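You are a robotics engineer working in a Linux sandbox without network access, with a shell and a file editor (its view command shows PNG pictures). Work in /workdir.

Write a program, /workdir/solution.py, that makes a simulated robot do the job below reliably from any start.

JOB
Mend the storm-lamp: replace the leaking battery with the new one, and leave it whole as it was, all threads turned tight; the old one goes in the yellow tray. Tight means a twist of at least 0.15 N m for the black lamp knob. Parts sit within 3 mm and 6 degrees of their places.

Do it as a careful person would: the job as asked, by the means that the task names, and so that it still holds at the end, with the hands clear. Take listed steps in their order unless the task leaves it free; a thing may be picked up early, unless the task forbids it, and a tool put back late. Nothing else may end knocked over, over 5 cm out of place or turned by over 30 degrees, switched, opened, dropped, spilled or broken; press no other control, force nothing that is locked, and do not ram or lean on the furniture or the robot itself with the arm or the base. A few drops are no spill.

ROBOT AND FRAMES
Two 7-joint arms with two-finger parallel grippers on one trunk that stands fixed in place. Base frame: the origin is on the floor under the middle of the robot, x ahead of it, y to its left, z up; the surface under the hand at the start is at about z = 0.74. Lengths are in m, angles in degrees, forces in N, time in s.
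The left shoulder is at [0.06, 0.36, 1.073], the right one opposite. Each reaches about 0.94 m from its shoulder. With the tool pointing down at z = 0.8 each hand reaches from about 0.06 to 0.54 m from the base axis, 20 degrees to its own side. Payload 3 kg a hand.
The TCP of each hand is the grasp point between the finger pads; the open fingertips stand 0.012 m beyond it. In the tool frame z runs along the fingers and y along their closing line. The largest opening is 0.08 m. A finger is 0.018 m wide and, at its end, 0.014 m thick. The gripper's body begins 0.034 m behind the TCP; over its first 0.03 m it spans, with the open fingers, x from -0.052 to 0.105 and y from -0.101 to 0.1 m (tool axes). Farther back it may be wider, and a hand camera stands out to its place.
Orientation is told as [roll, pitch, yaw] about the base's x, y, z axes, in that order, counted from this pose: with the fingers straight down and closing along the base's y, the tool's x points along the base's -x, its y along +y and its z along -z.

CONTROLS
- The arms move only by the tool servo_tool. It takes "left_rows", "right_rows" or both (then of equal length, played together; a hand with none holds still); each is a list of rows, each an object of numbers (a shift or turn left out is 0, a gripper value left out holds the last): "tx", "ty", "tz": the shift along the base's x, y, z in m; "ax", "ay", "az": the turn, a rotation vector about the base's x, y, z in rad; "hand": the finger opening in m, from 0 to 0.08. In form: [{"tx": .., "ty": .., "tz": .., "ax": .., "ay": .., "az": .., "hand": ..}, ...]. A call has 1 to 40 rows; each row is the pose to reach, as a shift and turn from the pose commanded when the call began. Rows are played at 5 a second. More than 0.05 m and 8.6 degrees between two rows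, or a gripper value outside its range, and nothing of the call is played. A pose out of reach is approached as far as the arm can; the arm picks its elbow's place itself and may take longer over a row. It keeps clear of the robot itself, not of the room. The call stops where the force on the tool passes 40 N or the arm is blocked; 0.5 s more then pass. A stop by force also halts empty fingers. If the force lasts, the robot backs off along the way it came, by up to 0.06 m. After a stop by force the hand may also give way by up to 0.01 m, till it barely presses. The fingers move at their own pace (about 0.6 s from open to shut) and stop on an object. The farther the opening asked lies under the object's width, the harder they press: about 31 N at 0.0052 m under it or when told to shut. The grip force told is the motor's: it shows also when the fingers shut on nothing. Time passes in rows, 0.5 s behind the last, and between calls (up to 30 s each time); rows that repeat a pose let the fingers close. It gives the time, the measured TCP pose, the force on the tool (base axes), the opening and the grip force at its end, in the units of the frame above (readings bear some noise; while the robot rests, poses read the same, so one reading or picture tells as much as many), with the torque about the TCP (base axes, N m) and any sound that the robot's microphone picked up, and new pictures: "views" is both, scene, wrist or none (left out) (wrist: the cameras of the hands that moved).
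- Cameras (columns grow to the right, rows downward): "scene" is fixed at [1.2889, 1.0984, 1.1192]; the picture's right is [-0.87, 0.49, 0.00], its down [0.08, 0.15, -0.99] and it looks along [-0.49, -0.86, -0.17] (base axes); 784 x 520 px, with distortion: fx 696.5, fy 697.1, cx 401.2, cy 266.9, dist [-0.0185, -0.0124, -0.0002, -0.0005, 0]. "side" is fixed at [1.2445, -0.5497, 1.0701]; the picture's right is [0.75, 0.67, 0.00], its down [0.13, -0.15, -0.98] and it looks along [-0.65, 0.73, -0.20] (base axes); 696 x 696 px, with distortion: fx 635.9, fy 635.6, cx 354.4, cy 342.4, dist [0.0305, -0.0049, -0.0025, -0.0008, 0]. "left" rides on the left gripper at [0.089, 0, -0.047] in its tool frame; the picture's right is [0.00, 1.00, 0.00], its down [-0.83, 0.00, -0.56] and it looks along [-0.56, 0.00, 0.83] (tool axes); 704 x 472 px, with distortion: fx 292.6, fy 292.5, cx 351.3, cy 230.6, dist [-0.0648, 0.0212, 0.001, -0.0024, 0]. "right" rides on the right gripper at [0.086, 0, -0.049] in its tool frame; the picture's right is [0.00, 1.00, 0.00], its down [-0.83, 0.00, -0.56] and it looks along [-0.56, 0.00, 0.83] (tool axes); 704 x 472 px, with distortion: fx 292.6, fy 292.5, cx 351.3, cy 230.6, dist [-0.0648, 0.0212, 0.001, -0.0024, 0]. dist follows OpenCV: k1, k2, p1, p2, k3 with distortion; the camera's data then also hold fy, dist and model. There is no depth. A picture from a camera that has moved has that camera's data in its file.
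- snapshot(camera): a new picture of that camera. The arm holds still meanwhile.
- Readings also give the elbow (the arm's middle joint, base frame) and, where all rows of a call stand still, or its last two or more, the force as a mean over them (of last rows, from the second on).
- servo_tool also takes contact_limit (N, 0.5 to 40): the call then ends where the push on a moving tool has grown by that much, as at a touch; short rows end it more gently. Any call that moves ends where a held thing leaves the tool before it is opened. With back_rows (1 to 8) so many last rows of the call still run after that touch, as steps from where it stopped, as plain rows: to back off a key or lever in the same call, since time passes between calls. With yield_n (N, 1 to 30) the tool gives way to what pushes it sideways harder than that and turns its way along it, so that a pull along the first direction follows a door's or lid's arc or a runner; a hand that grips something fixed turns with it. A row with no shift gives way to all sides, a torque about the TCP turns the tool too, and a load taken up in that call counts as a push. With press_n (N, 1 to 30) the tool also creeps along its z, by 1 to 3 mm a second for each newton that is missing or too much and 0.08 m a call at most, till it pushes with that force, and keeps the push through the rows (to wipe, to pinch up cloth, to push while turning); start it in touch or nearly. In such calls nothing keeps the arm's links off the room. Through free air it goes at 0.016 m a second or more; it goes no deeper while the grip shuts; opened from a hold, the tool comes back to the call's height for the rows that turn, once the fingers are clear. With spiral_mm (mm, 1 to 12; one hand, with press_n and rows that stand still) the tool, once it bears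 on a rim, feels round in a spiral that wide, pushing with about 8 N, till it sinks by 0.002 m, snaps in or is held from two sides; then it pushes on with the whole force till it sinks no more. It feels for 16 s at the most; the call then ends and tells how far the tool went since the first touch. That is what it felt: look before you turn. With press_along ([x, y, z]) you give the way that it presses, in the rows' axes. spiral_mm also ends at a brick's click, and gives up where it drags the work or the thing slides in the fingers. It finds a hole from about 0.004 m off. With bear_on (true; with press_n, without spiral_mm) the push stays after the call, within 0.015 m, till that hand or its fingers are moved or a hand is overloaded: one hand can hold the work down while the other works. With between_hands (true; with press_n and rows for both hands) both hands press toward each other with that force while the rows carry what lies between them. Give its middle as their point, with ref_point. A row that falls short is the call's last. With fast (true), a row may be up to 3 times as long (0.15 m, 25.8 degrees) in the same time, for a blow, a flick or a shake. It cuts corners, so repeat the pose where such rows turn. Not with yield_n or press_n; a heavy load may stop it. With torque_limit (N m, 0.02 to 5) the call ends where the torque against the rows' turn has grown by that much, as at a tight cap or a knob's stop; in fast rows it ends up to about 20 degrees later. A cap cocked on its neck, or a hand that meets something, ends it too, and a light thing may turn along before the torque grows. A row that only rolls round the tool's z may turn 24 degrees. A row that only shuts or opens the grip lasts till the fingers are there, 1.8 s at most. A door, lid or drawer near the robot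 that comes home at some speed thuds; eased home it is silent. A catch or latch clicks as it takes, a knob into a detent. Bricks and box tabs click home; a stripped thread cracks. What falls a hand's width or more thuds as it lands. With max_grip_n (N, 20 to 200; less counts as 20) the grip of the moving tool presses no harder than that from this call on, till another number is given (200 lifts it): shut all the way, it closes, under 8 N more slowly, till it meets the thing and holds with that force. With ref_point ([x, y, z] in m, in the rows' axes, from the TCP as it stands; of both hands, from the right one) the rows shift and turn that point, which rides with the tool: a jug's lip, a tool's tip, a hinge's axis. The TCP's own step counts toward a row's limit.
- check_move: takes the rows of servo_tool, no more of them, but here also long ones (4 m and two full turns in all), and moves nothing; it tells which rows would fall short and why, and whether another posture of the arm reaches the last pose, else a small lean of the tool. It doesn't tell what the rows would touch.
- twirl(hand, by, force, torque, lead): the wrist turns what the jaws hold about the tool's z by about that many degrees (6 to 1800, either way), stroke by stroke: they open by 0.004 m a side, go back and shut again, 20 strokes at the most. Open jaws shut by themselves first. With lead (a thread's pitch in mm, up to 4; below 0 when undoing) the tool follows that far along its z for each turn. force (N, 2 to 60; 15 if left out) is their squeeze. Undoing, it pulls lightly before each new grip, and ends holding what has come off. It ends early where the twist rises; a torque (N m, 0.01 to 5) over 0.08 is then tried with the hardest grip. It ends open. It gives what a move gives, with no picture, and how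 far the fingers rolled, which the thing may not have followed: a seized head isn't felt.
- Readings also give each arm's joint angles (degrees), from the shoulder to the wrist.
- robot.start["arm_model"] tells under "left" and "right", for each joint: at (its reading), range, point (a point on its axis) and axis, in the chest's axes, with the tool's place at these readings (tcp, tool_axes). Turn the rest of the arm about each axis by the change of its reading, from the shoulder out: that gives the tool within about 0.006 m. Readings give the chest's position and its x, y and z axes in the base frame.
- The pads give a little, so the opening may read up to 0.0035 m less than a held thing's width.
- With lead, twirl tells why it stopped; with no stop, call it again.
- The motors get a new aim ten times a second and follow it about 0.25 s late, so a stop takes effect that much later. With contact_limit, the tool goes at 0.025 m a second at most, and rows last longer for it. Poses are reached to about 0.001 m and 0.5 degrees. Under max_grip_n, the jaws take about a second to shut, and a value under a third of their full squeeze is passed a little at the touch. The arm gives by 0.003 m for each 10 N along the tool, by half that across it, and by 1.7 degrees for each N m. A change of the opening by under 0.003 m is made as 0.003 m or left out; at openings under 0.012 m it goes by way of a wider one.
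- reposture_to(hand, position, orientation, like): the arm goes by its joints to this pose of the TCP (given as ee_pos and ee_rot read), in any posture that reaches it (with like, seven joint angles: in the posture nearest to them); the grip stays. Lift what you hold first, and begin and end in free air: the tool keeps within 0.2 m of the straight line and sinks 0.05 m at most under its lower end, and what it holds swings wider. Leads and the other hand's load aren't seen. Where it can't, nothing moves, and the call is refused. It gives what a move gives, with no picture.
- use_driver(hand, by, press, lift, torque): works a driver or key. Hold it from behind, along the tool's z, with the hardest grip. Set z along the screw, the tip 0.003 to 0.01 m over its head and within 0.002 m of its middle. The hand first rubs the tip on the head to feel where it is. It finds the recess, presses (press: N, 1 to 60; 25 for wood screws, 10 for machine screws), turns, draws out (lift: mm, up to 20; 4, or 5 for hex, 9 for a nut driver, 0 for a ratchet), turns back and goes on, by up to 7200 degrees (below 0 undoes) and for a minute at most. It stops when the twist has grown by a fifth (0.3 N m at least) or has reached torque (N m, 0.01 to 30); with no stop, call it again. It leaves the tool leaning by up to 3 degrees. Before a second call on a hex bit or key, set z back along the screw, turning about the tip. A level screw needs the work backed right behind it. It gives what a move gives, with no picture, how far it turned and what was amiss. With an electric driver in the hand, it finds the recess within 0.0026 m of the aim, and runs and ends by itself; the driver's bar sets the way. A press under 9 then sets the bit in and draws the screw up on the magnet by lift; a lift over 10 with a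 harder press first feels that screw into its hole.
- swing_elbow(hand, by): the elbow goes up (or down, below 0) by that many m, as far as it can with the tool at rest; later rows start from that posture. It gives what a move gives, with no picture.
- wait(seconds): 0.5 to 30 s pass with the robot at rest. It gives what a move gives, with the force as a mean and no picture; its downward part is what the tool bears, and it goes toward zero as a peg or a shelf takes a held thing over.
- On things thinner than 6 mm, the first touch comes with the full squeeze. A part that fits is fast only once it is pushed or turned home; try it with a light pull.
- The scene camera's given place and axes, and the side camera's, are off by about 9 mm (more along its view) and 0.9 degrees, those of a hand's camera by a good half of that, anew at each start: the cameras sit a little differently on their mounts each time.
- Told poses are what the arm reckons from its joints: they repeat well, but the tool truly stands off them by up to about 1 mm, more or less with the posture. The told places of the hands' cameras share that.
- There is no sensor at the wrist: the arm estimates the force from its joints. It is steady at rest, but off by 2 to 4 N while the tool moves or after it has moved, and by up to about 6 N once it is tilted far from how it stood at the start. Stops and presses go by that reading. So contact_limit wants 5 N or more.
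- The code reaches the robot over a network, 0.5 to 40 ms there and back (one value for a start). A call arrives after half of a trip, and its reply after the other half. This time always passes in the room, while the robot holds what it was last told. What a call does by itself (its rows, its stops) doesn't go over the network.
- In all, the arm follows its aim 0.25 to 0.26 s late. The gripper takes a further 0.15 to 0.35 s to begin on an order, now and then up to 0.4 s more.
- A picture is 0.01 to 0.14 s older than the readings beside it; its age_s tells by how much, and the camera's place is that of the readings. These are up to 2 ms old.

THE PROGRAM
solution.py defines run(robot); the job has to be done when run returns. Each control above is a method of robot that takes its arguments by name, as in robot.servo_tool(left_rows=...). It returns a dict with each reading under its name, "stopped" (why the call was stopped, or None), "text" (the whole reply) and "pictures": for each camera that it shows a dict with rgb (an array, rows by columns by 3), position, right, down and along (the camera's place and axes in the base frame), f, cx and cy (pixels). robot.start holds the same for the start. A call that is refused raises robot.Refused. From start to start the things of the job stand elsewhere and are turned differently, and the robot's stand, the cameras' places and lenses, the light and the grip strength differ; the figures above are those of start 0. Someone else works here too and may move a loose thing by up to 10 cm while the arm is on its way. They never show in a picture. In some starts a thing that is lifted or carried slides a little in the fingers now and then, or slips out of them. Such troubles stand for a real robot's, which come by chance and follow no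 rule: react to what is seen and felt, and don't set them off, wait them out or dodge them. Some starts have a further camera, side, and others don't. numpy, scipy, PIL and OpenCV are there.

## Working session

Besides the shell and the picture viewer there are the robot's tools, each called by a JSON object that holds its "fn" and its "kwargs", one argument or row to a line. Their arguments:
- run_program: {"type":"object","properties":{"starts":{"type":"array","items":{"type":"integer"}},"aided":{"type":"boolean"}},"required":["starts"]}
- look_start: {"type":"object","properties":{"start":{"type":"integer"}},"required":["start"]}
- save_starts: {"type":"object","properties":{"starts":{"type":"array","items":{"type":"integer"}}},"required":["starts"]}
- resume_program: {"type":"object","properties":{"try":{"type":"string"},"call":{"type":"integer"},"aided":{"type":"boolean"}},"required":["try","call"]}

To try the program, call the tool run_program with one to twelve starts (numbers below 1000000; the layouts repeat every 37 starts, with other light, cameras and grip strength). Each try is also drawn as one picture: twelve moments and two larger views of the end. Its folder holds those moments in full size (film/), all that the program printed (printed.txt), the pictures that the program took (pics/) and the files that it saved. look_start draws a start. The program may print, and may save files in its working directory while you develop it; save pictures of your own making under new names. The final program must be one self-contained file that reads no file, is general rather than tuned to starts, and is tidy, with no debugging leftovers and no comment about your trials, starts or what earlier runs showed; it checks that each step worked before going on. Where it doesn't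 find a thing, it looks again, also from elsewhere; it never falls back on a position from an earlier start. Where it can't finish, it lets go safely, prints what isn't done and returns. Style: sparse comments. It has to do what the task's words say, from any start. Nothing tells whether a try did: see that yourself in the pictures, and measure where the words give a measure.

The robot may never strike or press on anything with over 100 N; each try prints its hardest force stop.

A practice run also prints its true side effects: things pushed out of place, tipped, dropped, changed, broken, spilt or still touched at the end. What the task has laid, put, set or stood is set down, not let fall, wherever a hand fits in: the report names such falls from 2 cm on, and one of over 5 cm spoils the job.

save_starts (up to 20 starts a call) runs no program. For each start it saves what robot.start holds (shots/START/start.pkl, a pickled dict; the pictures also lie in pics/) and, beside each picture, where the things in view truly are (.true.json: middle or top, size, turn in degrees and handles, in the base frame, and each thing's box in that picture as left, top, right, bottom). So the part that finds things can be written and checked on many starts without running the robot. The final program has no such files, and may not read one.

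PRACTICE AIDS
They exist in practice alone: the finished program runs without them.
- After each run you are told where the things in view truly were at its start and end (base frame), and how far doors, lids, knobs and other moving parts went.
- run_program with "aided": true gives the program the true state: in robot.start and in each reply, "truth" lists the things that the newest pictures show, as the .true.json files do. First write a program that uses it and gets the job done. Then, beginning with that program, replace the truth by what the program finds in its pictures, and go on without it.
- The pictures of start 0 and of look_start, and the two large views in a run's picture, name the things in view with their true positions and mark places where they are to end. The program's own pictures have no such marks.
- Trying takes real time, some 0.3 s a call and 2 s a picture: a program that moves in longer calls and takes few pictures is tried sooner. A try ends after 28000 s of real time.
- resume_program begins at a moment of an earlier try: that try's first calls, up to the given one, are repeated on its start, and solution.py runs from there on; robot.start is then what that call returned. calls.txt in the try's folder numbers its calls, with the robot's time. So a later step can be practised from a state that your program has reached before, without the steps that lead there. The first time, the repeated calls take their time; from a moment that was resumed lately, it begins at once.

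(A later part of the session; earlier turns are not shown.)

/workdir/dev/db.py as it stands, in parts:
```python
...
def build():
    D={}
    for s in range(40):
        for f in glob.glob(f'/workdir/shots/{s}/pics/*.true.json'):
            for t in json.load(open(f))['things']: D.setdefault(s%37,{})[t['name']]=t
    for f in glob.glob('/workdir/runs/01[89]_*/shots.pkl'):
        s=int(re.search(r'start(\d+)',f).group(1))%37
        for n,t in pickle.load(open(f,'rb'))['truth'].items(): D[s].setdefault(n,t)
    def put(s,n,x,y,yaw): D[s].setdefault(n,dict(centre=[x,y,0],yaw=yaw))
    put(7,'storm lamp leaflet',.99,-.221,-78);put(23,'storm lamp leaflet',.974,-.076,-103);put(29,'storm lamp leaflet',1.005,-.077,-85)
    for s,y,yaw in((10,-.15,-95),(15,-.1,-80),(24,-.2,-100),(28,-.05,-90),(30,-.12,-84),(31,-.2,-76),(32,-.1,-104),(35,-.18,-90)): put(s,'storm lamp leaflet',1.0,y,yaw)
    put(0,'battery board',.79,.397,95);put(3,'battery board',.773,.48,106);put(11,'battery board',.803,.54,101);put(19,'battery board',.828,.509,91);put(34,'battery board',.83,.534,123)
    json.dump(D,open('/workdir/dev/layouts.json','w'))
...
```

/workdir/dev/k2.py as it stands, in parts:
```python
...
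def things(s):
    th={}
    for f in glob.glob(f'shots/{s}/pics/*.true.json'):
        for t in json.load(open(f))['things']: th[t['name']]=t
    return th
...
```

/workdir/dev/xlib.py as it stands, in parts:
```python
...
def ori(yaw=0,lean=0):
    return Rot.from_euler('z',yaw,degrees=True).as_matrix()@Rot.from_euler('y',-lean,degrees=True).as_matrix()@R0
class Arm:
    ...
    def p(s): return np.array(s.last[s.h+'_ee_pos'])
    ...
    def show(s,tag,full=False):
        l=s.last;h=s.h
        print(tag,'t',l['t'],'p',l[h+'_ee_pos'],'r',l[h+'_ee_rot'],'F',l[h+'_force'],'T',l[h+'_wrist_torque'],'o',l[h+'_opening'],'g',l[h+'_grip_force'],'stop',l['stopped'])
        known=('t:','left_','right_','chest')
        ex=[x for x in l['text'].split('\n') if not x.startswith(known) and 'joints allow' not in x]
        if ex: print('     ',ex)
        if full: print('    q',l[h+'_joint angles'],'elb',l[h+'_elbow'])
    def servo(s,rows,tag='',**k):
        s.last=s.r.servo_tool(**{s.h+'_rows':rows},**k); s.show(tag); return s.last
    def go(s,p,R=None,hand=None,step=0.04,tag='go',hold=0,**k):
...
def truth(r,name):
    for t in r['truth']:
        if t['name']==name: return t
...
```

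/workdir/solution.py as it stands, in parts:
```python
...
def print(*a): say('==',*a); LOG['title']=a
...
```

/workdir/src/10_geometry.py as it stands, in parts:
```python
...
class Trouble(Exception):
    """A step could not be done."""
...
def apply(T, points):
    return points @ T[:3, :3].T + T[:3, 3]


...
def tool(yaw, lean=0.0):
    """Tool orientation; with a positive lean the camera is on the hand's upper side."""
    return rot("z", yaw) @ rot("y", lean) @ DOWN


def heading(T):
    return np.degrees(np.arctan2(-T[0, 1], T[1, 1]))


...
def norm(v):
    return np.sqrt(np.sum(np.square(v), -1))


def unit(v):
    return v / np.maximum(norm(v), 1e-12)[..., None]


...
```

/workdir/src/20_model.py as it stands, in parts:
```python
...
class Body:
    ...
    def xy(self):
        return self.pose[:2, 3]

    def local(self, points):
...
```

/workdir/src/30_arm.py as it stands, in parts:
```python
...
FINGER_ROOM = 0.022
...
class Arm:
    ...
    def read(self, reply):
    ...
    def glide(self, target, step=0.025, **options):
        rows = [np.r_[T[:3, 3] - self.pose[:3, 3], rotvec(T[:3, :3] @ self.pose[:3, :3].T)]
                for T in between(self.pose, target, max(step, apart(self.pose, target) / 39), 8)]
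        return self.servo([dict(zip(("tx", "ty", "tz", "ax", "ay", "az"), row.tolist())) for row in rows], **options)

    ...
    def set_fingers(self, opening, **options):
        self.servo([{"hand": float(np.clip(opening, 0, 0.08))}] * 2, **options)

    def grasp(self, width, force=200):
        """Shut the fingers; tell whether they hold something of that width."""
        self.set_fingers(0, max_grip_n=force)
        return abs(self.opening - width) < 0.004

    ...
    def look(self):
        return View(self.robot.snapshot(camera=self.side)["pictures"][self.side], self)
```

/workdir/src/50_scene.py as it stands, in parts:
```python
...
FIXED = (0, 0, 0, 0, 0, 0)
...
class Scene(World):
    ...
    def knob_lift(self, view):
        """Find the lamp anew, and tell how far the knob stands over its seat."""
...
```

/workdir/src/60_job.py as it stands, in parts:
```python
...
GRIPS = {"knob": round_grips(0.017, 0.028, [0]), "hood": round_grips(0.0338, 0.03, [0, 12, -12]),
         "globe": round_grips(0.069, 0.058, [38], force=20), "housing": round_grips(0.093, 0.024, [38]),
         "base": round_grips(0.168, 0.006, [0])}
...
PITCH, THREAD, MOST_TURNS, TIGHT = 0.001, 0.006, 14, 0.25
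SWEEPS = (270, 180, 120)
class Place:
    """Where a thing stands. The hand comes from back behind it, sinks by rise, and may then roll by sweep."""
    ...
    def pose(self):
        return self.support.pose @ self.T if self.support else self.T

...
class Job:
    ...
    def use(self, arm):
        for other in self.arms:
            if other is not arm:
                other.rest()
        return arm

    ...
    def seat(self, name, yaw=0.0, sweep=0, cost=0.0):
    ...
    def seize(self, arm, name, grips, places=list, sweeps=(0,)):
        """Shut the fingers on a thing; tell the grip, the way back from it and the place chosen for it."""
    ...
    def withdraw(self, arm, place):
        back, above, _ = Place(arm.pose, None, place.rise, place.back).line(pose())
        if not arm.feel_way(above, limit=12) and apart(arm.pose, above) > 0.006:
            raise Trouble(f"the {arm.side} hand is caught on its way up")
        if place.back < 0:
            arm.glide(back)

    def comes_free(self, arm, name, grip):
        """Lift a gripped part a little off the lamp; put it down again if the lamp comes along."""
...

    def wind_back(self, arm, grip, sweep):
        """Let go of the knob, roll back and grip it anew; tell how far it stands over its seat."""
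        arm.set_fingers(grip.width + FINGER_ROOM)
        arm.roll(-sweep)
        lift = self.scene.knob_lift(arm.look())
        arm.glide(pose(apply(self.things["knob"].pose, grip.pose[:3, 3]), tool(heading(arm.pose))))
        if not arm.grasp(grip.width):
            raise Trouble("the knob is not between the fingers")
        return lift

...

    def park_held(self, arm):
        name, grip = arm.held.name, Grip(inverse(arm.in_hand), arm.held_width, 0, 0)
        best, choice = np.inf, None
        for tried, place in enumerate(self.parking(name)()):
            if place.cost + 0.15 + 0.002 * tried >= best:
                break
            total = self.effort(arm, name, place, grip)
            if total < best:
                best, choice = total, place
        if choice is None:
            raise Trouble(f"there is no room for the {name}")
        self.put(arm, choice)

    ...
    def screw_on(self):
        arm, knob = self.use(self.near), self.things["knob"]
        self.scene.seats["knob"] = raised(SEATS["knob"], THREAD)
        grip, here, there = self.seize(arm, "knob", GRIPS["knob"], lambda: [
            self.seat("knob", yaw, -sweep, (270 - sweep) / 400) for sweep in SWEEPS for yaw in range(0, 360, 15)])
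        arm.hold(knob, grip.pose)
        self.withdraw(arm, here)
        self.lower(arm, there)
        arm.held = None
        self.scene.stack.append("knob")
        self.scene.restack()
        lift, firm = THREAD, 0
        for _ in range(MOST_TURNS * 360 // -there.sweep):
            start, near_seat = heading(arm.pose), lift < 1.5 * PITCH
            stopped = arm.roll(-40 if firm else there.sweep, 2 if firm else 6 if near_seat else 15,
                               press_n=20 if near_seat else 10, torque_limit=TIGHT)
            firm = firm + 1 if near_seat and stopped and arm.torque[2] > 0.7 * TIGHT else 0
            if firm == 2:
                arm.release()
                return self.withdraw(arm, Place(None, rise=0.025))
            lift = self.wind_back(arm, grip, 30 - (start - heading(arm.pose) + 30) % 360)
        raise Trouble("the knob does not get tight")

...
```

```bash
cd /workdir; sed -n '8,200p' runs/023_start7/log.txt | grep -v 'knob_lift<wind_back' | cut -c1-230 | sed 's/servo_tool servo<//' | awk 'NR<12 || NR>26' | head -50
```

```text
[30 53s] == unscrewing the knob
[34 64s] #9 track<seize  moved 0.4 knob [ 0.2 -0.4  0.5] yaw 57 tilt 0.0/0 [(246, 0.85), (246, 0.85), (14, 0.05), (9, 0.04)] (246, 0.85) 0.3
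[37 67s] #10 seize<unscrew  moved 0.3 knob [ 0.3 -0.   0.5] yaw 57 tilt 0.0/0 [(268, 0.83), (268, 0.83), (11, 0.04), (7, 0.03)] (268, 0.83) 0.3
[39 70s] grasp True 0.0275 0.028
[40 74s] roll<unscrew<run None [] [0.6921, -0.1341, 0.9281] [-0.5, -0.2, 104.6] F [-4.6, -4.1, 19.1] Tz -0.01 o 0.0275
[41 77s] roll<unscrew<run None [] [0.6923, -0.134, 0.9281] [0.0, 0.3, -120.5] F [-3.3, -6.2, 19.5] Tz -0.08 o 0.0275
[45 84s] lift 0.96 (0.924, -147.0) (-55.0, 0)
[48 89s] roll<unscrew<run None [] [0.6928, -0.1339, 0.9292] [0.3, 0.2, 104.8] F [-2.5, 2.1, 7.8] Tz 0.01 o 0.0275
[49 91s] roll<unscrew<run None [] [0.6931, -0.1344, 0.9296] [-0.1, 0.3, -120.1] F [-3.9, -4.8, 7.8] Tz 0.03 o 0.0275
[53 97s] lift 1.70 (0.925, 123.0) (-54.0, 0)
[56 102s] roll<unscrew<run None [] [0.6941, -0.1349, 0.9303] [0.3, -0.2, 104.7] F [-2.2, -4.7, 12.4] Tz -0.13 o 0.0275
[97 170s] roll<unscrew<run None [] [0.7024, -0.1277, 0.9342] [-0.1, -0.1, -120.5] F [-0.4, -0.4, 8.3] Tz -0.07 o 0.0275
[101 176s] lift 6.22 (0.929, -58.0) (-37.0, 0)
[104 181s] roll<unscrew<run None [] [0.7026, -0.1273, 0.9342] [-0.1, -0.1, 104.5] F [-3.3, -1.6, 10.5] Tz -0.08 o 0.0275
[105 184s] roll<unscrew<run None [] [0.7025, -0.1278, 0.934] [0.0, 0.0, -120.4] F [-1.5, -2.2, 6.5] Tz 0.03 o 0.0275
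[111 191s] lift 6.39 (0.929, -147.0) (-37.0, 0)
[114 197s] roll<unscrew<run None [] [0.7027, -0.1274, 0.9343] [-0.2, -0.3, 104.9] F [-1.5, -2.3, 9.3] Tz -0.07 o 0.0275
[115 199s] roll<unscrew<run None [] [0.7031, -0.1277, 0.9343] [-0.1, -0.3, -120.1] F [-3.8, -1.8, 8.1] Tz 0.02 o 0.0275
[121 206s] lift 6.62 (0.929, 123.0) (-37.0, 0)
[124 212s] roll<unscrew<run None [] [0.703, -0.1272, 0.9339] [-0.4, -0.2, 104.7] F [-2.1, -2.9, 10.6] Tz -0.05 o 0.0275
[125 214s] roll<unscrew<run None [] [0.7037, -0.1271, 0.934] [-0.2, -0.3, -120.0] F [-3.5, -3.5, 10.9] Tz -0.09 o 0.0275
[131 222s] lift 5.71 (0.929, 34.0) (-37.0, 0)
[134 226s] roll<unscrew<run None [] [0.7033, -0.127, 0.9339] [0.1, -0.1, 104.8] F [-2.0, -3.2, 12.0] Tz 0.03 o 0.0277
[135 229s] roll<unscrew<run None [] [0.7038, -0.1275, 0.9338] [0.4, -0.2, -120.1] F [-2.3, -1.3, 12.9] Tz -0.03 o 0.0277
[141 237s] lift 6.34 (0.929, -60.0) (-37.0, 0)
[144 242s] roll<unscrew<run None [] [0.7045, -0.1263, 0.9343] [-0.5, 0.0, 105.2] F [-3.3, -5.2, 8.3] Tz 0.02 o 0.0278
[145 244s] roll<unscrew<run None [] [0.7047, -0.1268, 0.9339] [0.4, -0.1, -119.9] F [-1.2, -3.7, 10.5] Tz -0.09 o 0.0278
[151 252s] lift 5.97 (0.929, -149.0) (-36.0, 0)
[154 257s] roll<unscrew<run None [] [0.7049, -0.1269, 0.9331] [-0.2, 0.2, 105.0] F [-2.4, -3.3, 9.7] Tz -0.06 o 0.0278
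[155 259s] roll<unscrew<run None [] [0.7047, -0.1271, 0.9328] [0.1, 0.1, -119.7] F [-1.3, -4.8, 9.7] Tz 0.0 o 0.0278
[161 266s] lift 5.91 (0.929, 122.0) (-35.0, 0)
[164 272s] roll<unscrew<run None [] [0.7049, -0.1266, 0.9339] [0.2, 0.3, 105.1] F [-3.9, -1.4, 12.5] Tz -0.04 o 0.0277
[165 274s] roll<unscrew<run None [] [0.7054, -0.1275, 0.9339] [0.3, 0.1, -119.7] F [-1.7, -2.4, 10.7] Tz -0.01 o 0.0277
[171 282s] lift 6.33 (0.929, 30.0) (-35.0, 0)
[174 287s] roll<unscrew<run None [] [0.7055, -0.1262, 0.9341] [-0.2, 0.3, 105.4] F [-1.5, -4.9, 9.0] Tz -0.12 o 0.0278
[175 289s] roll<unscrew<run None [] [0.7056, -0.1265, 0.9336] [0.3, 0.2, -119.7] F [1.6, -3.0, 10.4] Tz -0.07 o 0.0278
[181 297s] lift 6.85 (0.929, -59.0) (-35.0, 0)
[184 302s] roll<unscrew<run None [] [0.706, -0.1266, 0.9344] [0.0, -0.1, 105.4] F [-5.1, -3.7, 11.9] Tz -0.15 o 0.0277
[185 304s] roll<unscrew<run None [] [0.7062, -0.1269, 0.9342] [0.1, -0.2, -119.8] F [-1.6, -4.2, 11.8] Tz -0.12 o 0.0277
[191 312s] lift 6.19 (0.929, -148.0) (-35.0, 0)
[194 316s] roll<unscrew<run None [] [0.7058, -0.1268, 0.9343] [-0.3, -0.1, 105.2] F [-3.6, -3.7, 10.3] Tz -0.16 o 0.0277
[195 319s] roll<unscrew<run None [] [0.7059, -0.1266, 0.934] [0.1, 0.0, -119.8] F [-0.1, -3.1, 6.5] Tz -0.06 o 0.0277
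[201 327s] lift 6.15 (0.929, 123.0) (-34.0, 0)
Traceback (most recent call last):
  File "solution.py", line 1518, in run
    try: _run(Spy(robot))
         ~~~~^^^^^^^^^^^^
  File "solution.py", line 1439, in run
    step()
    ~~~~^^
```

```bash
cd /workdir && sed -n '15,48p' runs/023_start7/log.txt | cut -c1-130 | sed 's/servo_tool servo<//; s/knob_lift<wind_back//; s/roll<unscrew<run None ..//'; echo; sed -n '15,40p' runs/023_start0/log.txt | cut -c1-130 | sed 's/servo_tool servo<//; s/knob_lift<wind_back//; s/roll<unscrew<run None ..//'
```

```text
[45 84s] lift 0.96 (0.924, -147.0) (-55.0, 0)
[48 89s]  [0.6928, -0.1339, 0.9292] [0.3, 0.2, 104.8] F [-2.5, 2.1, 7.8] Tz 0.01 o 0.0275
[49 91s]  [0.6931, -0.1344, 0.9296] [-0.1, 0.3, -120.1] F [-3.9, -4.8, 7.8] Tz 0.03 o 0.0
[53 97s] #12   moved 0.7 knob [ 0.5  0.6 -0.5] yaw -123 tilt 0.0/0 [(252, 0.74), (252, 0.74), (9, 0.04), (16, 0
[53 97s] lift 1.70 (0.925, 123.0) (-54.0, 0)
[56 102s]  [0.6941, -0.1349, 0.9303] [0.3, -0.2, 104.7] F [-2.2, -4.7, 12.4] Tz -0.13 o 0
[57 104s]  [0.6945, -0.1333, 0.9306] [0.3, 0.0, -120.5] F [3.1, -1.9, 9.1] Tz 0.06 o 0.02
[61 110s] #13   moved 1.9 knob [ 1.4  1.2 -0.8] yaw -33 tilt 0.0/0 [(246, 0.72), (246, 0.72), (10, 0.03), (16, 
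[61 110s] lift 2.68 (0.926, 33.0) (-53.0, 0)
[64 115s]  [0.6957, -0.1339, 0.931] [0.0, -0.1, 104.8] F [-0.1, -4.5, 10.1] Tz -0.12 o 0.
[65 117s]  [0.6959, -0.1344, 0.9313] [0.1, 0.0, -120.5] F [0.1, -3.0, 10.1] Tz 0.01 o 0.0
[69 123s] #14   moved 1.5 knob [0.9 1.4 0.2] yaw 57 tilt 0.0/0 [(253, 0.74), (253, 0.74), (8, 0.03), (19, 0.07)
[69 123s] lift 3.17 (0.926, -57.0) (-51.0, 0)
[72 128s]  [0.6985, -0.1339, 0.9305] [0.0, -0.4, 104.8] F [-1.4, -3.6, 9.2] Tz -0.09 o 0.
[73 131s]  [0.6986, -0.1337, 0.9307] [0.2, -0.2, -120.0] F [3.4, -3.1, 9.1] Tz -0.1 o 0.0
[77 136s] #15   moved 2.7 knob [ 1.4  2.3 -0.3] yaw 147 tilt 0.0/0 [(250, 0.73), (251, 0.73), (10, 0.03), (15, 
[77 136s] lift 3.75 (0.927, -147.0) (-48.0, 0)
[80 141s]  [0.7007, -0.1323, 0.932] [-0.1, -0.1, 104.8] F [4.8, -2.8, 10.1] Tz -0.02 o 0.
[81 144s]  [0.7007, -0.1292, 0.9323] [0.3, 0.1, -120.2] F [2.4, 4.0, 9.4] Tz 0.04 o 0.027
[85 149s] #16   moved 5.5 knob [ 1.   1.1 -0.8] yaw -123 tilt 0.0/0 [(265, 0.77), (265, 0.77), (13, 0.05), (9, 
[85 149s] lift 4.89 (0.928, 123.0) (-38.0, 0)
[88 155s]  [0.7017, -0.1274, 0.9331] [0.0, 0.1, 104.5] F [-1.7, -3.4, 12.1] Tz -0.07 o 0.
[89 157s]  [0.7019, -0.1278, 0.9334] [-0.1, 0.1, -120.2] F [-3.1, -3.5, 9.8] Tz -0.1 o 0.
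[93 163s] #17   moved 0.3 knob [ 1.1  0.8 -0.6] yaw -33 tilt 0.0/0 [(275, 0.8), (275, 0.8), (13, 0.04), (9, 0.0
[93 163s] lift 5.45 (0.929, 33.0) (-38.0, 0)
[96 168s]  [0.7022, -0.1283, 0.9341] [0.0, -0.2, 104.8] F [-1.4, -3.8, 8.8] Tz -0.08 o 0.
[97 170s]  [0.7024, -0.1277, 0.9342] [-0.1, -0.1, -120.5] F [-0.4, -0.4, 8.3] Tz -0.07 o 
[101 176s] #18   moved 0.7 knob [ 0.7  0.5 -0.1] yaw 58 tilt 0.0/0 [(263, 0.76), (263, 0.76), (8, 0.03), (12, 0
[101 176s] lift 6.22 (0.929, -58.0) (-37.0, 0)
[104 181s]  [0.7026, -0.1273, 0.9342] [-0.1, -0.1, 104.5] F [-3.3, -1.6, 10.5] Tz -0.08 o
[105 184s]  [0.7025, -0.1278, 0.934] [0.0, 0.0, -120.4] F [-1.5, -2.2, 6.5] Tz 0.03 o 0.0
[111 191s] #19   moved 0.5 knob [ 0.8 -0.3  0.7] yaw 57 tilt 0.1/0 [(279, 0.81), (279, 0.81), (9, 0.03), (15, 0
[111 191s] lift 6.39 (0.929, -147.0) (-37.0, 0)
[114 197s]  [0.7027, -0.1274, 0.9343] [-0.2, -0.3, 104.9] F [-1.5, -2.3, 9.3] Tz -0.07 o 

[46 85s] lift 1.20 (0.924, -28.0) (66.0, 0)
[49 90s]  [0.758, 0.1266, 0.9292] [-0.1, -0.4, -45.0] F [-3.2, -1.4, 10.8] Tz -0.07 o 0.0
[50 92s]  [0.7582, 0.1261, 0.9296] [-0.3, -0.3, 90.1] F [-3.2, -0.8, 10.8] Tz -0.04 o 0.0
[54 98s] #12   moved 0.2 knob [ 1.  -0.7 -0.3] yaw 117 tilt 0.0/0 [(235, 0.71), (94, 0.29), (8, 0.04), (10, 0.0
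[54 98s] lift 2.02 (0.925, -117.0) (66.0, 0)
[57 102s]  [0.7579, 0.1265, 0.9304] [0.2, -0.2, -45.2] F [-3.9, 0.2, 11.0] Tz -0.04 o 0.0
[58 105s]  [0.7581, 0.1258, 0.9305] [0.0, -0.2, 90.2] F [-1.6, 3.0, 10.2] Tz 0.01 o 0.027
[62 110s] #13   moved 0.3 knob [ 1.2  0.  -0.5] yaw -153 tilt 0.0/0 [(219, 0.66), (219, 0.66), (7, 0.04), (15, 
[62 110s] lift 3.18 (0.926, 153.0) (66.0, 0)
[65 115s]  [0.7591, 0.1265, 0.9314] [-0.2, 0.2, -45.0] F [-4.8, 0.5, 10.1] Tz 0.03 o 0.02
[66 117s]  [0.7595, 0.1238, 0.9315] [-0.1, 0.2, 90.0] F [0.6, -6.3, 10.6] Tz -0.01 o 0.02
[70 123s] #14   moved 3.1 knob [ 0.6 -0.8  0.7] yaw -63 tilt 0.0/0 [(200, 0.6), (201, 0.6), (12, 0.05), (16, 0.
[70 123s] lift 3.35 (0.926, 63.0) (69.0, 0)
[73 128s]  [0.7605, 0.1232, 0.9319] [0.3, 0.0, -45.2] F [-2.7, 2.9, 12.5] Tz 0.01 o 0.027
[74 130s]  [0.76, 0.1224, 0.932] [0.2, -0.1, 89.7] F [-2.9, -2.0, 10.1] Tz 0.0 o 0.0277
[78 136s] #15   moved 0.9 knob [ 0.9 -0.6 -0.1] yaw 27 tilt 0.0/0 [(176, 0.52), (176, 0.52), (17, 0.08), (11, 0
[78 136s] lift 4.74 (0.927, -27.0) (70.0, 0)
[81 141s]  [0.7611, 0.1226, 0.9339] [0.3, -0.2, -44.9] F [-1.6, 0.4, 10.3] Tz -0.14 o 0.0
[82 144s]  [0.7603, 0.1205, 0.9341] [0.0, 0.0, 89.9] F [-3.6, -1.3, 11.2] Tz 0.06 o 0.026
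[86 150s] #16   moved 2.1 knob [ 0.9 -1.7  0.2] yaw 117 tilt 0.0/0 [(198, 0.59), (197, 0.59), (13, 0.06), (8, 0
[86 150s] lift 5.42 (0.928, -117.0) (72.0, 0)
[89 155s]  [0.7615, 0.1206, 0.9339] [0.2, 0.2, -45.2] F [-3.8, 1.3, 10.3] Tz -0.03 o 0.02
[90 157s]  [0.7616, 0.1172, 0.934] [0.0, 0.0, 89.8] F [0.3, -4.2, 7.9] Tz -0.02 o 0.0277
[94 163s] #17   moved 3.9 knob [ 0.5 -1.3 -0.1] yaw -153 tilt 0.0/0 [(245, 0.73), (245, 0.73), (10, 0.05), (12,
[94 163s] lift 5.40 (0.929, 153.0) (77.0, 0)
[97 168s]  [0.7624, 0.117, 0.9333] [0.2, -0.1, -45.1] F [-3.3, 2.0, 11.5] Tz -0.13 o 0.02
```

```bash
cd /workdir && grep -n 'grasp True' runs/023_start0/log.txt | head -2; cat > dev/e16.py <<'EOF'
def run(robot):
    h='right' if robot.start['right_opening']<.03 else 'left'; sg=1
    a=Arm(robot,h); a.show=lambda *x:None
    P=a.p.copy(); yaw0=a.last[h+'_ee_rot'][2]; B=None; out=[]
    def st():
        r=robot.snapshot(camera=h); b=truth(r,'storm lamp base'); k=truth(r,'black lamp knob'); return np.array(b['centre'][:2]+[b['yaw'],b['tilt'],k['centre'][2]])
    def roll(deg,step,lead=0,**k):
        for _ in range(2):
            n=int(np.ceil(abs(deg)/2/step)); a.servo([{'az':float(np.radians(deg/2*i/n)),'tz':lead*deg/2*i/n/360} for i in range(1,n+1)],'roll',**k)
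    B=st()
    for i in range(9):
        if i==0: roll(270,8,press_n=20)
        else: roll(270,**VAR)
        d=(a.p-P)*1000; s=st(); out.append('(%.0f %.0f %.0f°|%.1f %.1f)'%((s[0]-B[0])*1000,(s[1]-B[1])*1000,s[2]-B[2],d[0],d[1]))
        a.servo([{'hand':.05}]*2); roll(-270,20); a.go([P[0],P[1],.928+min(.00075*(i+1),.006)],ori(yaw0)); a.servo([{'hand':0}]*2,max_grip_n=200)
    print(VAR,' '.join(out))
    z=a.p[2]; roll(30,15,press_n=10); z1=a.p[2]; a.servo([{'tz':.002*i} for i in (1,2,3,3.5)],contact_limit=15); print('lift',z,z1,a.p[2],a.last['stopped'],st())
EOF
(echo "VAR=dict(step=15,press_n=10)"; cat dev/xlib.py dev/e16.py) > solution.py
```

```text
11:[40 71s] grasp True 0.0277 0.028
```

{"fn": "resume_program", "kwargs": {
  "try": "023_start0",
  "call": 40,
  "aided": true
}}

```text
start 0: the program ran to its end; ended at 192 s after 77 calls; force stops 0; side effects: sl knob is still touched; picture: runs/024_start0/film.png
truly, at the start (base frame, m): storm lamp base middle [0.756, 0.13, 0.831], turned 61.0 degrees; new battery middle [0.736, 0.371, 0.762], turned 80.0 degrees; red lamp housing middle [0.756, 0.13, 0.816], turned 61.0 degrees; frosted lamp globe middle [0.756, 0.13, 0.845], turned 61.0 degrees; red lamp hood middle [0.756, 0.13, 0.893], turned 61.0 degrees; black lamp knob middle [0.756, 0.13, 0.923], turned 61.0 degrees; scrap top [0.764, -0.155, 0.744], turned 61.0 degrees; storm lamp leaflet middle [0.486, 0.135, 0.873], turned 95.0 degrees; small orange t-shirt middle [0.588, -0.246, 0.773], its own corners (two of the hem, then the upper outer ends) [[0.653, -0.24, 0.741], [0.605, -0.244, 0.741], [0.555, -0.146, 0.741], [0.642, -0.319, 0.741]], the middle of its top edge [0.508, -0.233, 0.742], 19% lying open;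 yellow tray middle [0.764, -0.155, 0.751], turned 61.0 degrees
truly, at the end (base frame, m): storm lamp base middle [0.759, 0.13, 0.831], turned 70.0 degrees; new battery middle [0.736, 0.371, 0.762], turned 80.0 degrees; red lamp housing middle [0.759, 0.129, 0.816], turned 70.0 degrees; frosted lamp globe middle [0.758, 0.129, 0.846], turned 71.0 degrees; red lamp hood middle [0.759, 0.129, 0.894], turned 71.0 degrees; black lamp knob middle [0.759, 0.13, 0.93], turned 18.0 degrees; scrap top [0.764, -0.155, 0.744], turned 61.0 degrees; storm lamp leaflet middle [0.486, 0.135, 0.873], turned 95.0 degrees; battery board middle [0.79, 0.397, 0.744], turned 95.0 degrees; yellow tray middle [0.764, -0.155, 0.751], turned 61.0 degrees; small orange t-shirt middle [0.588, -0.246, 0.773], its own corners (two of the hem, then the upper outer ends) [[0.653, -0.24, 0.741], [0.605, -0.244, 0.741], [0.555, -0.146, 0.741], [0.642, -0.319, 0.741]], the middle of its top edge [0.508, -0.233, 0.742], 19% lying open
{'step': 15, 'press_n': 10} (2 -3 4°|0.8 -3.6) (4 2 12°|2.5 3.0) (3 -1 9°|1.8 1.7) (4 0 9°|2.1 2.5) (4 0 9°|2.1 2.5) (3 0 10°|1.9 2.3) (3 0 9°|1.6 2.4) (3 0 9°|1.5 1.1) (3 0 9°|1.6 1.5)
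lift 0.9337 0.9338 0.9345 None [ 0.759  0.13  70.     0.     0.93 ]
```

```bash
cd /workdir && (echo "VAR=dict(step=15,lead=.001)"; cat dev/xlib.py dev/e16.py) > solution.py
```

```text
(no output)
```

{"fn": "resume_program", "kwargs": {
  "try": "023_start0",
  "call": 40,
  "aided": true
}}

```text
start 0: the program ran to its end; ended at 191 s after 77 calls; force stops 0; side effects: sl knob is still touched; picture: runs/025_start0/film.png
truly, at the start (base frame, m): storm lamp base middle [0.756, 0.13, 0.831], turned 61.0 degrees; new battery middle [0.736, 0.371, 0.762], turned 80.0 degrees; red lamp housing middle [0.756, 0.13, 0.816], turned 61.0 degrees; frosted lamp globe middle [0.756, 0.13, 0.845], turned 61.0 degrees; red lamp hood middle [0.756, 0.13, 0.893], turned 61.0 degrees; black lamp knob middle [0.756, 0.13, 0.923], turned 61.0 degrees; scrap top [0.764, -0.155, 0.744], turned 61.0 degrees; storm lamp leaflet middle [0.486, 0.135, 0.873], turned 95.0 degrees; small orange t-shirt middle [0.588, -0.246, 0.773], its own corners (two of the hem, then the upper outer ends) [[0.653, -0.24, 0.741], [0.605, -0.244, 0.741], [0.555, -0.146, 0.741], [0.642, -0.319, 0.741]], the middle of its top edge [0.508, -0.233, 0.742], 19% lying open; yellow tray middle [0.764, -0.155, 0.751], turned 61.0 degrees
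truly, at the end (base frame, m): storm lamp base middle [0.757, 0.13, 0.841], turned -10.0 degrees; new battery middle [0.736, 0.371, 0.762], turned 80.0 degrees; red lamp housing middle [0.754, 0.129, 0.826], turned -12.0 degrees; frosted lamp globe middle [0.76, 0.133, 0.855], turned -24.0 degrees; red lamp hood middle [0.77, 0.137, 0.902], turned -95.0 degrees; black lamp knob middle [0.776, 0.139, 0.933], turned 168.0 degrees; scrap top [0.764, -0.155, 0.744], turned 61.0 degrees; storm lamp leaflet middle [0.486, 0.135, 0.873], turned 95.0 degrees; battery board middle [0.79, 0.397, 0.744], turned 95.0 degrees; yellow tray middle [0.764, -0.155, 0.751], turned 61.0 degrees; small orange t-shirt middle [0.588, -0.246, 0.773], its own corners (two of the hem, then the upper outer ends) [[0.653, -0.24, 0.741], [0.605, -0.244, 0.741], [0.555, -0.146, 0.741], [0.642, -0.319, 0.741]], the middle of its top edge [0.508, -0.233, 0.742], 19% lying open
{'step': 15, 'lead': 0.001} (2 -3 5°|1.0 -4.4) (-2 0 28°|-0.9 0.8) (7 -4 57°|1.5 -3.0) (0 5 108°|1.3 1.5) (14 3 -144°|1.3 -1.1) (7 -5 -59°|-0.4 -1.0) (-15 -17 -70°|-0.1 0.6) (-16 -16 -69°|0.3 1.3) (-17 -16 -69°|0.7 0.3)
lift 0.9347 0.9347 0.9372 None [  0.757   0.13  -10.     13.      0.933]
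```

```bash
cd /workdir && tail -4 runs/024_start0/calls.txt; grep -l -i twirl dev/e*.py; cat > dev/e17.py <<'EOF'
def run(robot):
    h='left'; a=Arm(robot,h); a.show('start')
    def st():
        r=robot.snapshot(camera=h); b=truth(r,'storm lamp base'); k=truth(r,'black lamp knob'); print('      base',b['centre'],b['yaw'],b['tilt'],'knob',k['centre'],k['yaw'])
    a.last=robot.wait(seconds=1); a.show('wait'); st()
    for i in range(4): a.servo([{'tz':.003}]*2,'up3'); st()
    a.servo([{'az':.15*i} for i in range(1,8)],'roll60'); st()
    a.servo([{'az':.15*i} for i in range(1,8)],'roll60'); st()
EOF
cat dev/xlib.py dev/e17.py > solution.py
```

```text
114 189.5 s servo_tool
115 190.2 s servo_tool
116 191.5 s servo_tool
117 191.5 s snapshot
dev/e1.py
dev/e2.py
```

{"fn": "resume_program", "kwargs": {
  "try": "024_start0",
  "call": 115,
  "aided": true
}}

```text
start 0: the program ran to its end; ended at 199 s after 14 calls; force stops 0; side effects: sl knob is still touched; picture: runs/026_start0/film.png
truly, at the start (base frame, m): storm lamp base middle [0.756, 0.13, 0.831], turned 61.0 degrees; new battery middle [0.736, 0.371, 0.762], turned 80.0 degrees; red lamp housing middle [0.756, 0.13, 0.816], turned 61.0 degrees; frosted lamp globe middle [0.756, 0.13, 0.845], turned 61.0 degrees; red lamp hood middle [0.756, 0.13, 0.893], turned 61.0 degrees; black lamp knob middle [0.756, 0.13, 0.923], turned 61.0 degrees; scrap top [0.764, -0.155, 0.744], turned 61.0 degrees; storm lamp leaflet middle [0.486, 0.135, 0.873], turned 95.0 degrees; small orange t-shirt middle [0.588, -0.246, 0.773], its own corners (two of the hem, then the upper outer ends) [[0.653, -0.24, 0.741], [0.605, -0.244, 0.741], [0.555, -0.146, 0.741], [0.642, -0.319, 0.741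]], the middle of its top edge [0.508, -0.233, 0.742], 19% lying open; yellow tray middle [0.764, -0.155, 0.751], turned 61.0 degrees
truly, at the end (base frame, m): storm lamp base middle [0.759, 0.13, 0.831], turned 70.0 degrees; new battery middle [0.736, 0.371, 0.762], turned 80.0 degrees; red lamp housing middle [0.759, 0.129, 0.816], turned 70.0 degrees; frosted lamp globe middle [0.758, 0.129, 0.845], turned 71.0 degrees; red lamp hood middle [0.759, 0.129, 0.893], turned 71.0 degrees; black lamp knob middle [0.756, 0.131, 0.936], turned 139.0 degrees; scrap top [0.764, -0.155, 0.744], turned 61.0 degrees; storm lamp leaflet middle [0.486, 0.135, 0.873], turned 95.0 degrees; battery board middle [0.79, 0.397, 0.744], turned 95.0 degrees; yellow tray middle [0.764, -0.155, 0.751], turned 61.0 degrees; small orange t-shirt middle [0.588, -0.246, 0.773], its own corners (two of the hem, then the upper outer ends) [[0.653, -0.24, 0.741], [0.605, -0.244, 0.741], [0.555, -0.146, 0.741], [0.642, -0.319, 0.741]], the middle of its top edge [0.508, -0.233, 0.742], 19% lying open
start t 190.2 p [0.7578, 0.129, 0.9338] r [0.4, 0.2, -149.8] F [1.2, -0.9, 9.0] T [-0.03, 0.1, -0.01] o 0.0277 g 31.1 stop None
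wait t 191.7 p [0.7578, 0.129, 0.9338] r [0.4, 0.2, -149.9] F [1.3, -0.9, 8.9] T [-0.03, 0.08, 0.0] o 0.0277 g 30.9 stop None
      base [0.759, 0.13, 0.831] 70.0 0 knob [0.759, 0.13, 0.929] 18.0
up3 t 192.7 p [0.7577, 0.129, 0.9338] r [0.4, 0.2, -149.9] F [2.0, -1.1, 4.2] T [-0.04, 0.02, -0.01] o 0.0277 g 31.0 stop None
      base [0.759, 0.13, 0.831] 70.0 0 knob [0.759, 0.13, 0.929] 18.0
up3 t 193.6 p [0.7574, 0.1291, 0.9337] r [0.3, 0.1, -150.0] F [3.2, -2.3, -0.2] T [-0.08, 0.03, -0.05] o 0.0277 g 31.0 stop None
      base [0.759, 0.13, 0.831] 70.0 0 knob [0.759, 0.13, 0.93] 18.0
up3 t 194.5 p [0.7579, 0.1292, 0.9372] r [0.2, 0.0, -150.0] F [0.2, -2.7, 0.8] T [0.31, -0.07, -0.25] o 0.0277 g 31.5 stop None
      base [0.759, 0.13, 0.831] 70.0 0 knob [0.759, 0.13, 0.933] 18.0
up3 t 195.5 p [0.7577, 0.1293, 0.9408] r [0.2, 0.0, -150.0] F [2.5, -1.4, -1.5] T [-0.15, 0.13, -0.01] o 0.0277 g 31.4 stop None
      base [0.759, 0.13, 0.831] 70.0 0 knob [0.759, 0.13, 0.936] 18.0
roll60 t 197.4 p [0.7579, 0.1296, 0.9405] r [0.2, 0.1, -89.7] F [1.5, -0.1, 0.5] T [-0.27, 0.05, -0.06] o 0.0277 g 30.9 stop None
      base [0.759, 0.13, 0.831] 70.0 0 knob [0.758, 0.132, 0.936] 78.0
roll60 t 199.3 p [0.7578, 0.1296, 0.9405] r [0.3, 0.0, -29.2] F [0.6, -1.8, -0.3] T [0.07, 0.02, -0.11] o 0.0277 g 31.0 stop None
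      base [0.759, 0.13, 0.831] 70.0 0 knob [0.756, 0.131, 0.936] 139.0
```

```bash
cd /workdir
cat > dev/ed.py <<'EOF'
G,M,A,V,S,J,H=['/workdir/'+f for f in ('src/10_geometry.py','src/20_model.py','src/30_arm.py','src/40_vision.py','src/50_scene.py','src/60_job.py','dev/h_log.py')]
def sub(f,a,b):
    s=open(f).read(); assert s.count(a)==1,(f,a,s.count(a)); open(f,'w').write(s.replace(a,b))
def cut(f,a,b,new):
    s=open(f).read(); i=s.index(a); j=s.index(b,i) if b else len(s); open(f,'w').write(s[:i]+new+s[j:])
EOF
cd dev && python - <<'EOF'
from ed import *
cut(J,'    def wind_back(','    def park_held(','''    def wind_back(self, arm, grip, sweep, axis):
        """Let go of the knob, roll back and grip it anew; tell how far it stands over its seat.

        The hand keeps to its axis while the knob is near it, so that the lamp doesn't wander.
        """
        arm.set_fingers(grip.width + FINGER_ROOM)
        arm.roll(-sweep)
        lift = self.scene.knob_lift(arm.look())
        target = apply(self.things["knob"].pose, grip.pose[:3, 3])
        off = axis - target[:2]
        target[:2] += unit(off) * min(norm(off), 0.003)
        arm.glide(pose(target, tool(heading(arm.pose))))
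        if not arm.grasp(grip.width):
            raise Trouble("the knob is not between the fingers")
        return lift

    def unscrew(self):
        """The hand presses down as it turns, or the lamp would turn along or rock."""
        arm, lifts = self.use(self.near), [0.0]
        grip, here, _ = self.seize(arm, "knob", GRIPS["knob"], sweeps=SWEEPS)
        axis = self.things["knob"].xy
        for stroke in range(MOST_TURNS * 360 // here.sweep):
            if lifts[-1] < PITCH / 2:
                arm.roll(here.sweep, 8, press_n=min(20 + 5 * stroke, 30))
            else:
                arm.roll(here.sweep, 15, press_n=10)
            lifts.append(self.wind_back(arm, grip, here.sweep, axis))
            if (min(lifts[-2:]) > THREAD - PITCH / 2 or stroke * here.sweep > 8 * 360) and self.comes_free(arm, "knob", grip):
                return self.withdraw(arm, Place(None, rise=0.012))
        raise Trouble("the knob does not come off")

''')
sub(J,'''        lift, firm = THREAD, 0
''','''        axis, lift, firm = knob.xy, THREAD, 0
''')
sub(J,'''30 - (start - heading(arm.pose) + 30) % 360)''','''30 - (start - heading(arm.pose) + 30) % 360, axis)''')
sub(M,'''        return self.pose[:2, 3]
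''','''        return self.pose[:2, 3].copy()
''')
EOF
cd .. && ./build.sh dev/h_log.py
```

```text
(no output)
```

{"fn": "run_program", "kwargs": {
  "starts": [7,0],
  "aided": true
}}

```text
start 7: the program ran to its end; ended at 944 s after 612 calls; force stops 0; side effects: sl knob is still touched; picture: runs/027_start7/film.png
truly, at the start (base frame, m): storm lamp base middle [0.691, -0.134, 0.831], turned -57.0 degrees; new battery middle [0.818, -0.343, 0.757], turned 2.0 degrees; red lamp housing middle [0.691, -0.134, 0.816], turned -57.0 degrees; frosted lamp globe middle [0.691, -0.134, 0.845], turned -57.0 degrees; red lamp hood middle [0.691, -0.134, 0.893], turned -57.0 degrees; black lamp knob middle [0.691, -0.134, 0.923], turned -57.0 degrees; scrap top [0.759, 0.115, 0.744], turned -100.0 degrees; battery board middle [0.761, -0.499, 0.744], turned -51.0 degrees
truly, at the end (base frame, m): storm lamp base middle [0.699, -0.132, 0.831], turned -42.0 degrees; new battery middle [0.717, -0.148, 0.783], turned -42.0 degrees; red lamp housing middle [0.699, -0.132, 0.816], turned -45.0 degrees; frosted lamp globe middle [0.699, -0.132, 0.845], turned -44.0 degrees; red lamp hood middle [0.699, -0.132, 0.893], turned -43.0 degrees; black lamp knob middle [0.699, -0.132, 0.923], turned -65.0 degrees; leaking battery middle [0.754, 0.115, 0.761], turned 20.0 degrees; scrap top [0.759, 0.115, 0.744], turned -100.0 degrees; yellow tray middle [0.759, 0.115, 0.751], turned -100.0 degrees; storm lamp leaflet middle [0.99, -0.221, 0.873], turned -78.0 degrees; battery board middle [0.761, -0.499, 0.744], turned -51.0 degrees; small orange t-shirt middle [0.962, 0.196, 0.773], its own corners (two of the hem, then the upper outer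 ends) [[0.897, 0.19, 0.741], [0.945, 0.194, 0.741], [0.995, 0.096, 0.741], [0.908, 0.269, 0.741]], the middle of its top edge [1.042, 0.183, 0.742], 19% lying open
[612 944s] FAIL ('tightening the knob',) Trouble('the knob does not get tight')
[612 944s] end cpu 46

start 0: the program ran to its end; ended at 841 s after 557 calls; force stops 0; side effects: sl knob is still touched; picture: runs/027_start0/film.png
truly, at the start (base frame, m): storm lamp base middle [0.756, 0.13, 0.831], turned 61.0 degrees; new battery middle [0.736, 0.371, 0.762], turned 80.0 degrees; red lamp housing middle [0.756, 0.13, 0.816], turned 61.0 degrees; frosted lamp globe middle [0.756, 0.13, 0.845], turned 61.0 degrees; red lamp hood middle [0.756, 0.13, 0.893], turned 61.0 degrees; black lamp knob middle [0.756, 0.13, 0.923], turned 61.0 degrees; scrap top [0.764, -0.155, 0.744], turned 61.0 degrees; storm lamp leaflet middle [0.486, 0.135, 0.873], turned 95.0 degrees; small orange t-shirt middle [0.588, -0.246, 0.773], its own corners (two of the hem, then the upper outer ends) [[0.653, -0.24, 0.741], [0.605, -0.244, 0.741], [0.555, -0.146, 0.741], [0.642, -0.319, 0.741]], the middle of its top edge [0.508, -0.233, 0.742], 19% lying open; yellow tray middle [0.764, -0.155, 0.751], turned 61.0 degrees
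truly, at the end (base frame, m): storm lamp base middle [0.763, 0.132, 0.831], turned 62.0 degrees; new battery middle [0.775, 0.154, 0.783], turned 62.0 degrees; red lamp housing middle [0.763, 0.133, 0.816], turned 61.0 degrees; frosted lamp globe middle [0.764, 0.133, 0.845], turned 60.0 degrees; red lamp hood middle [0.763, 0.133, 0.893], turned 59.0 degrees; black lamp knob middle [0.763, 0.132, 0.923], turned 17.0 degrees; leaking battery middle [0.76, -0.152, 0.761], turned -89.0 degrees; scrap top [0.764, -0.155, 0.744], turned 61.0 degrees; storm lamp leaflet middle [0.486, 0.135, 0.873], turned 95.0 degrees; battery board middle [0.79, 0.397, 0.744], turned 95.0 degrees; yellow tray middle [0.764, -0.155, 0.751], turned 61.0 degrees; small orange t-shirt middle [0.588, -0.246, 0.773], its own corners (two of the hem, then the upper outer ends) [[0.653, -0.24, 0.741], [0.605, -0.244, 0.741], [0.555, -0.146, 0.741], [0.642, -0.319, 0.741]], the middle of its top edge [0.508, -0.233, 0.742], 19% lying open
[557 841s] FAIL ('tightening the knob',) Trouble('the knob does not get tight')
[557 841s] end cpu 46
```

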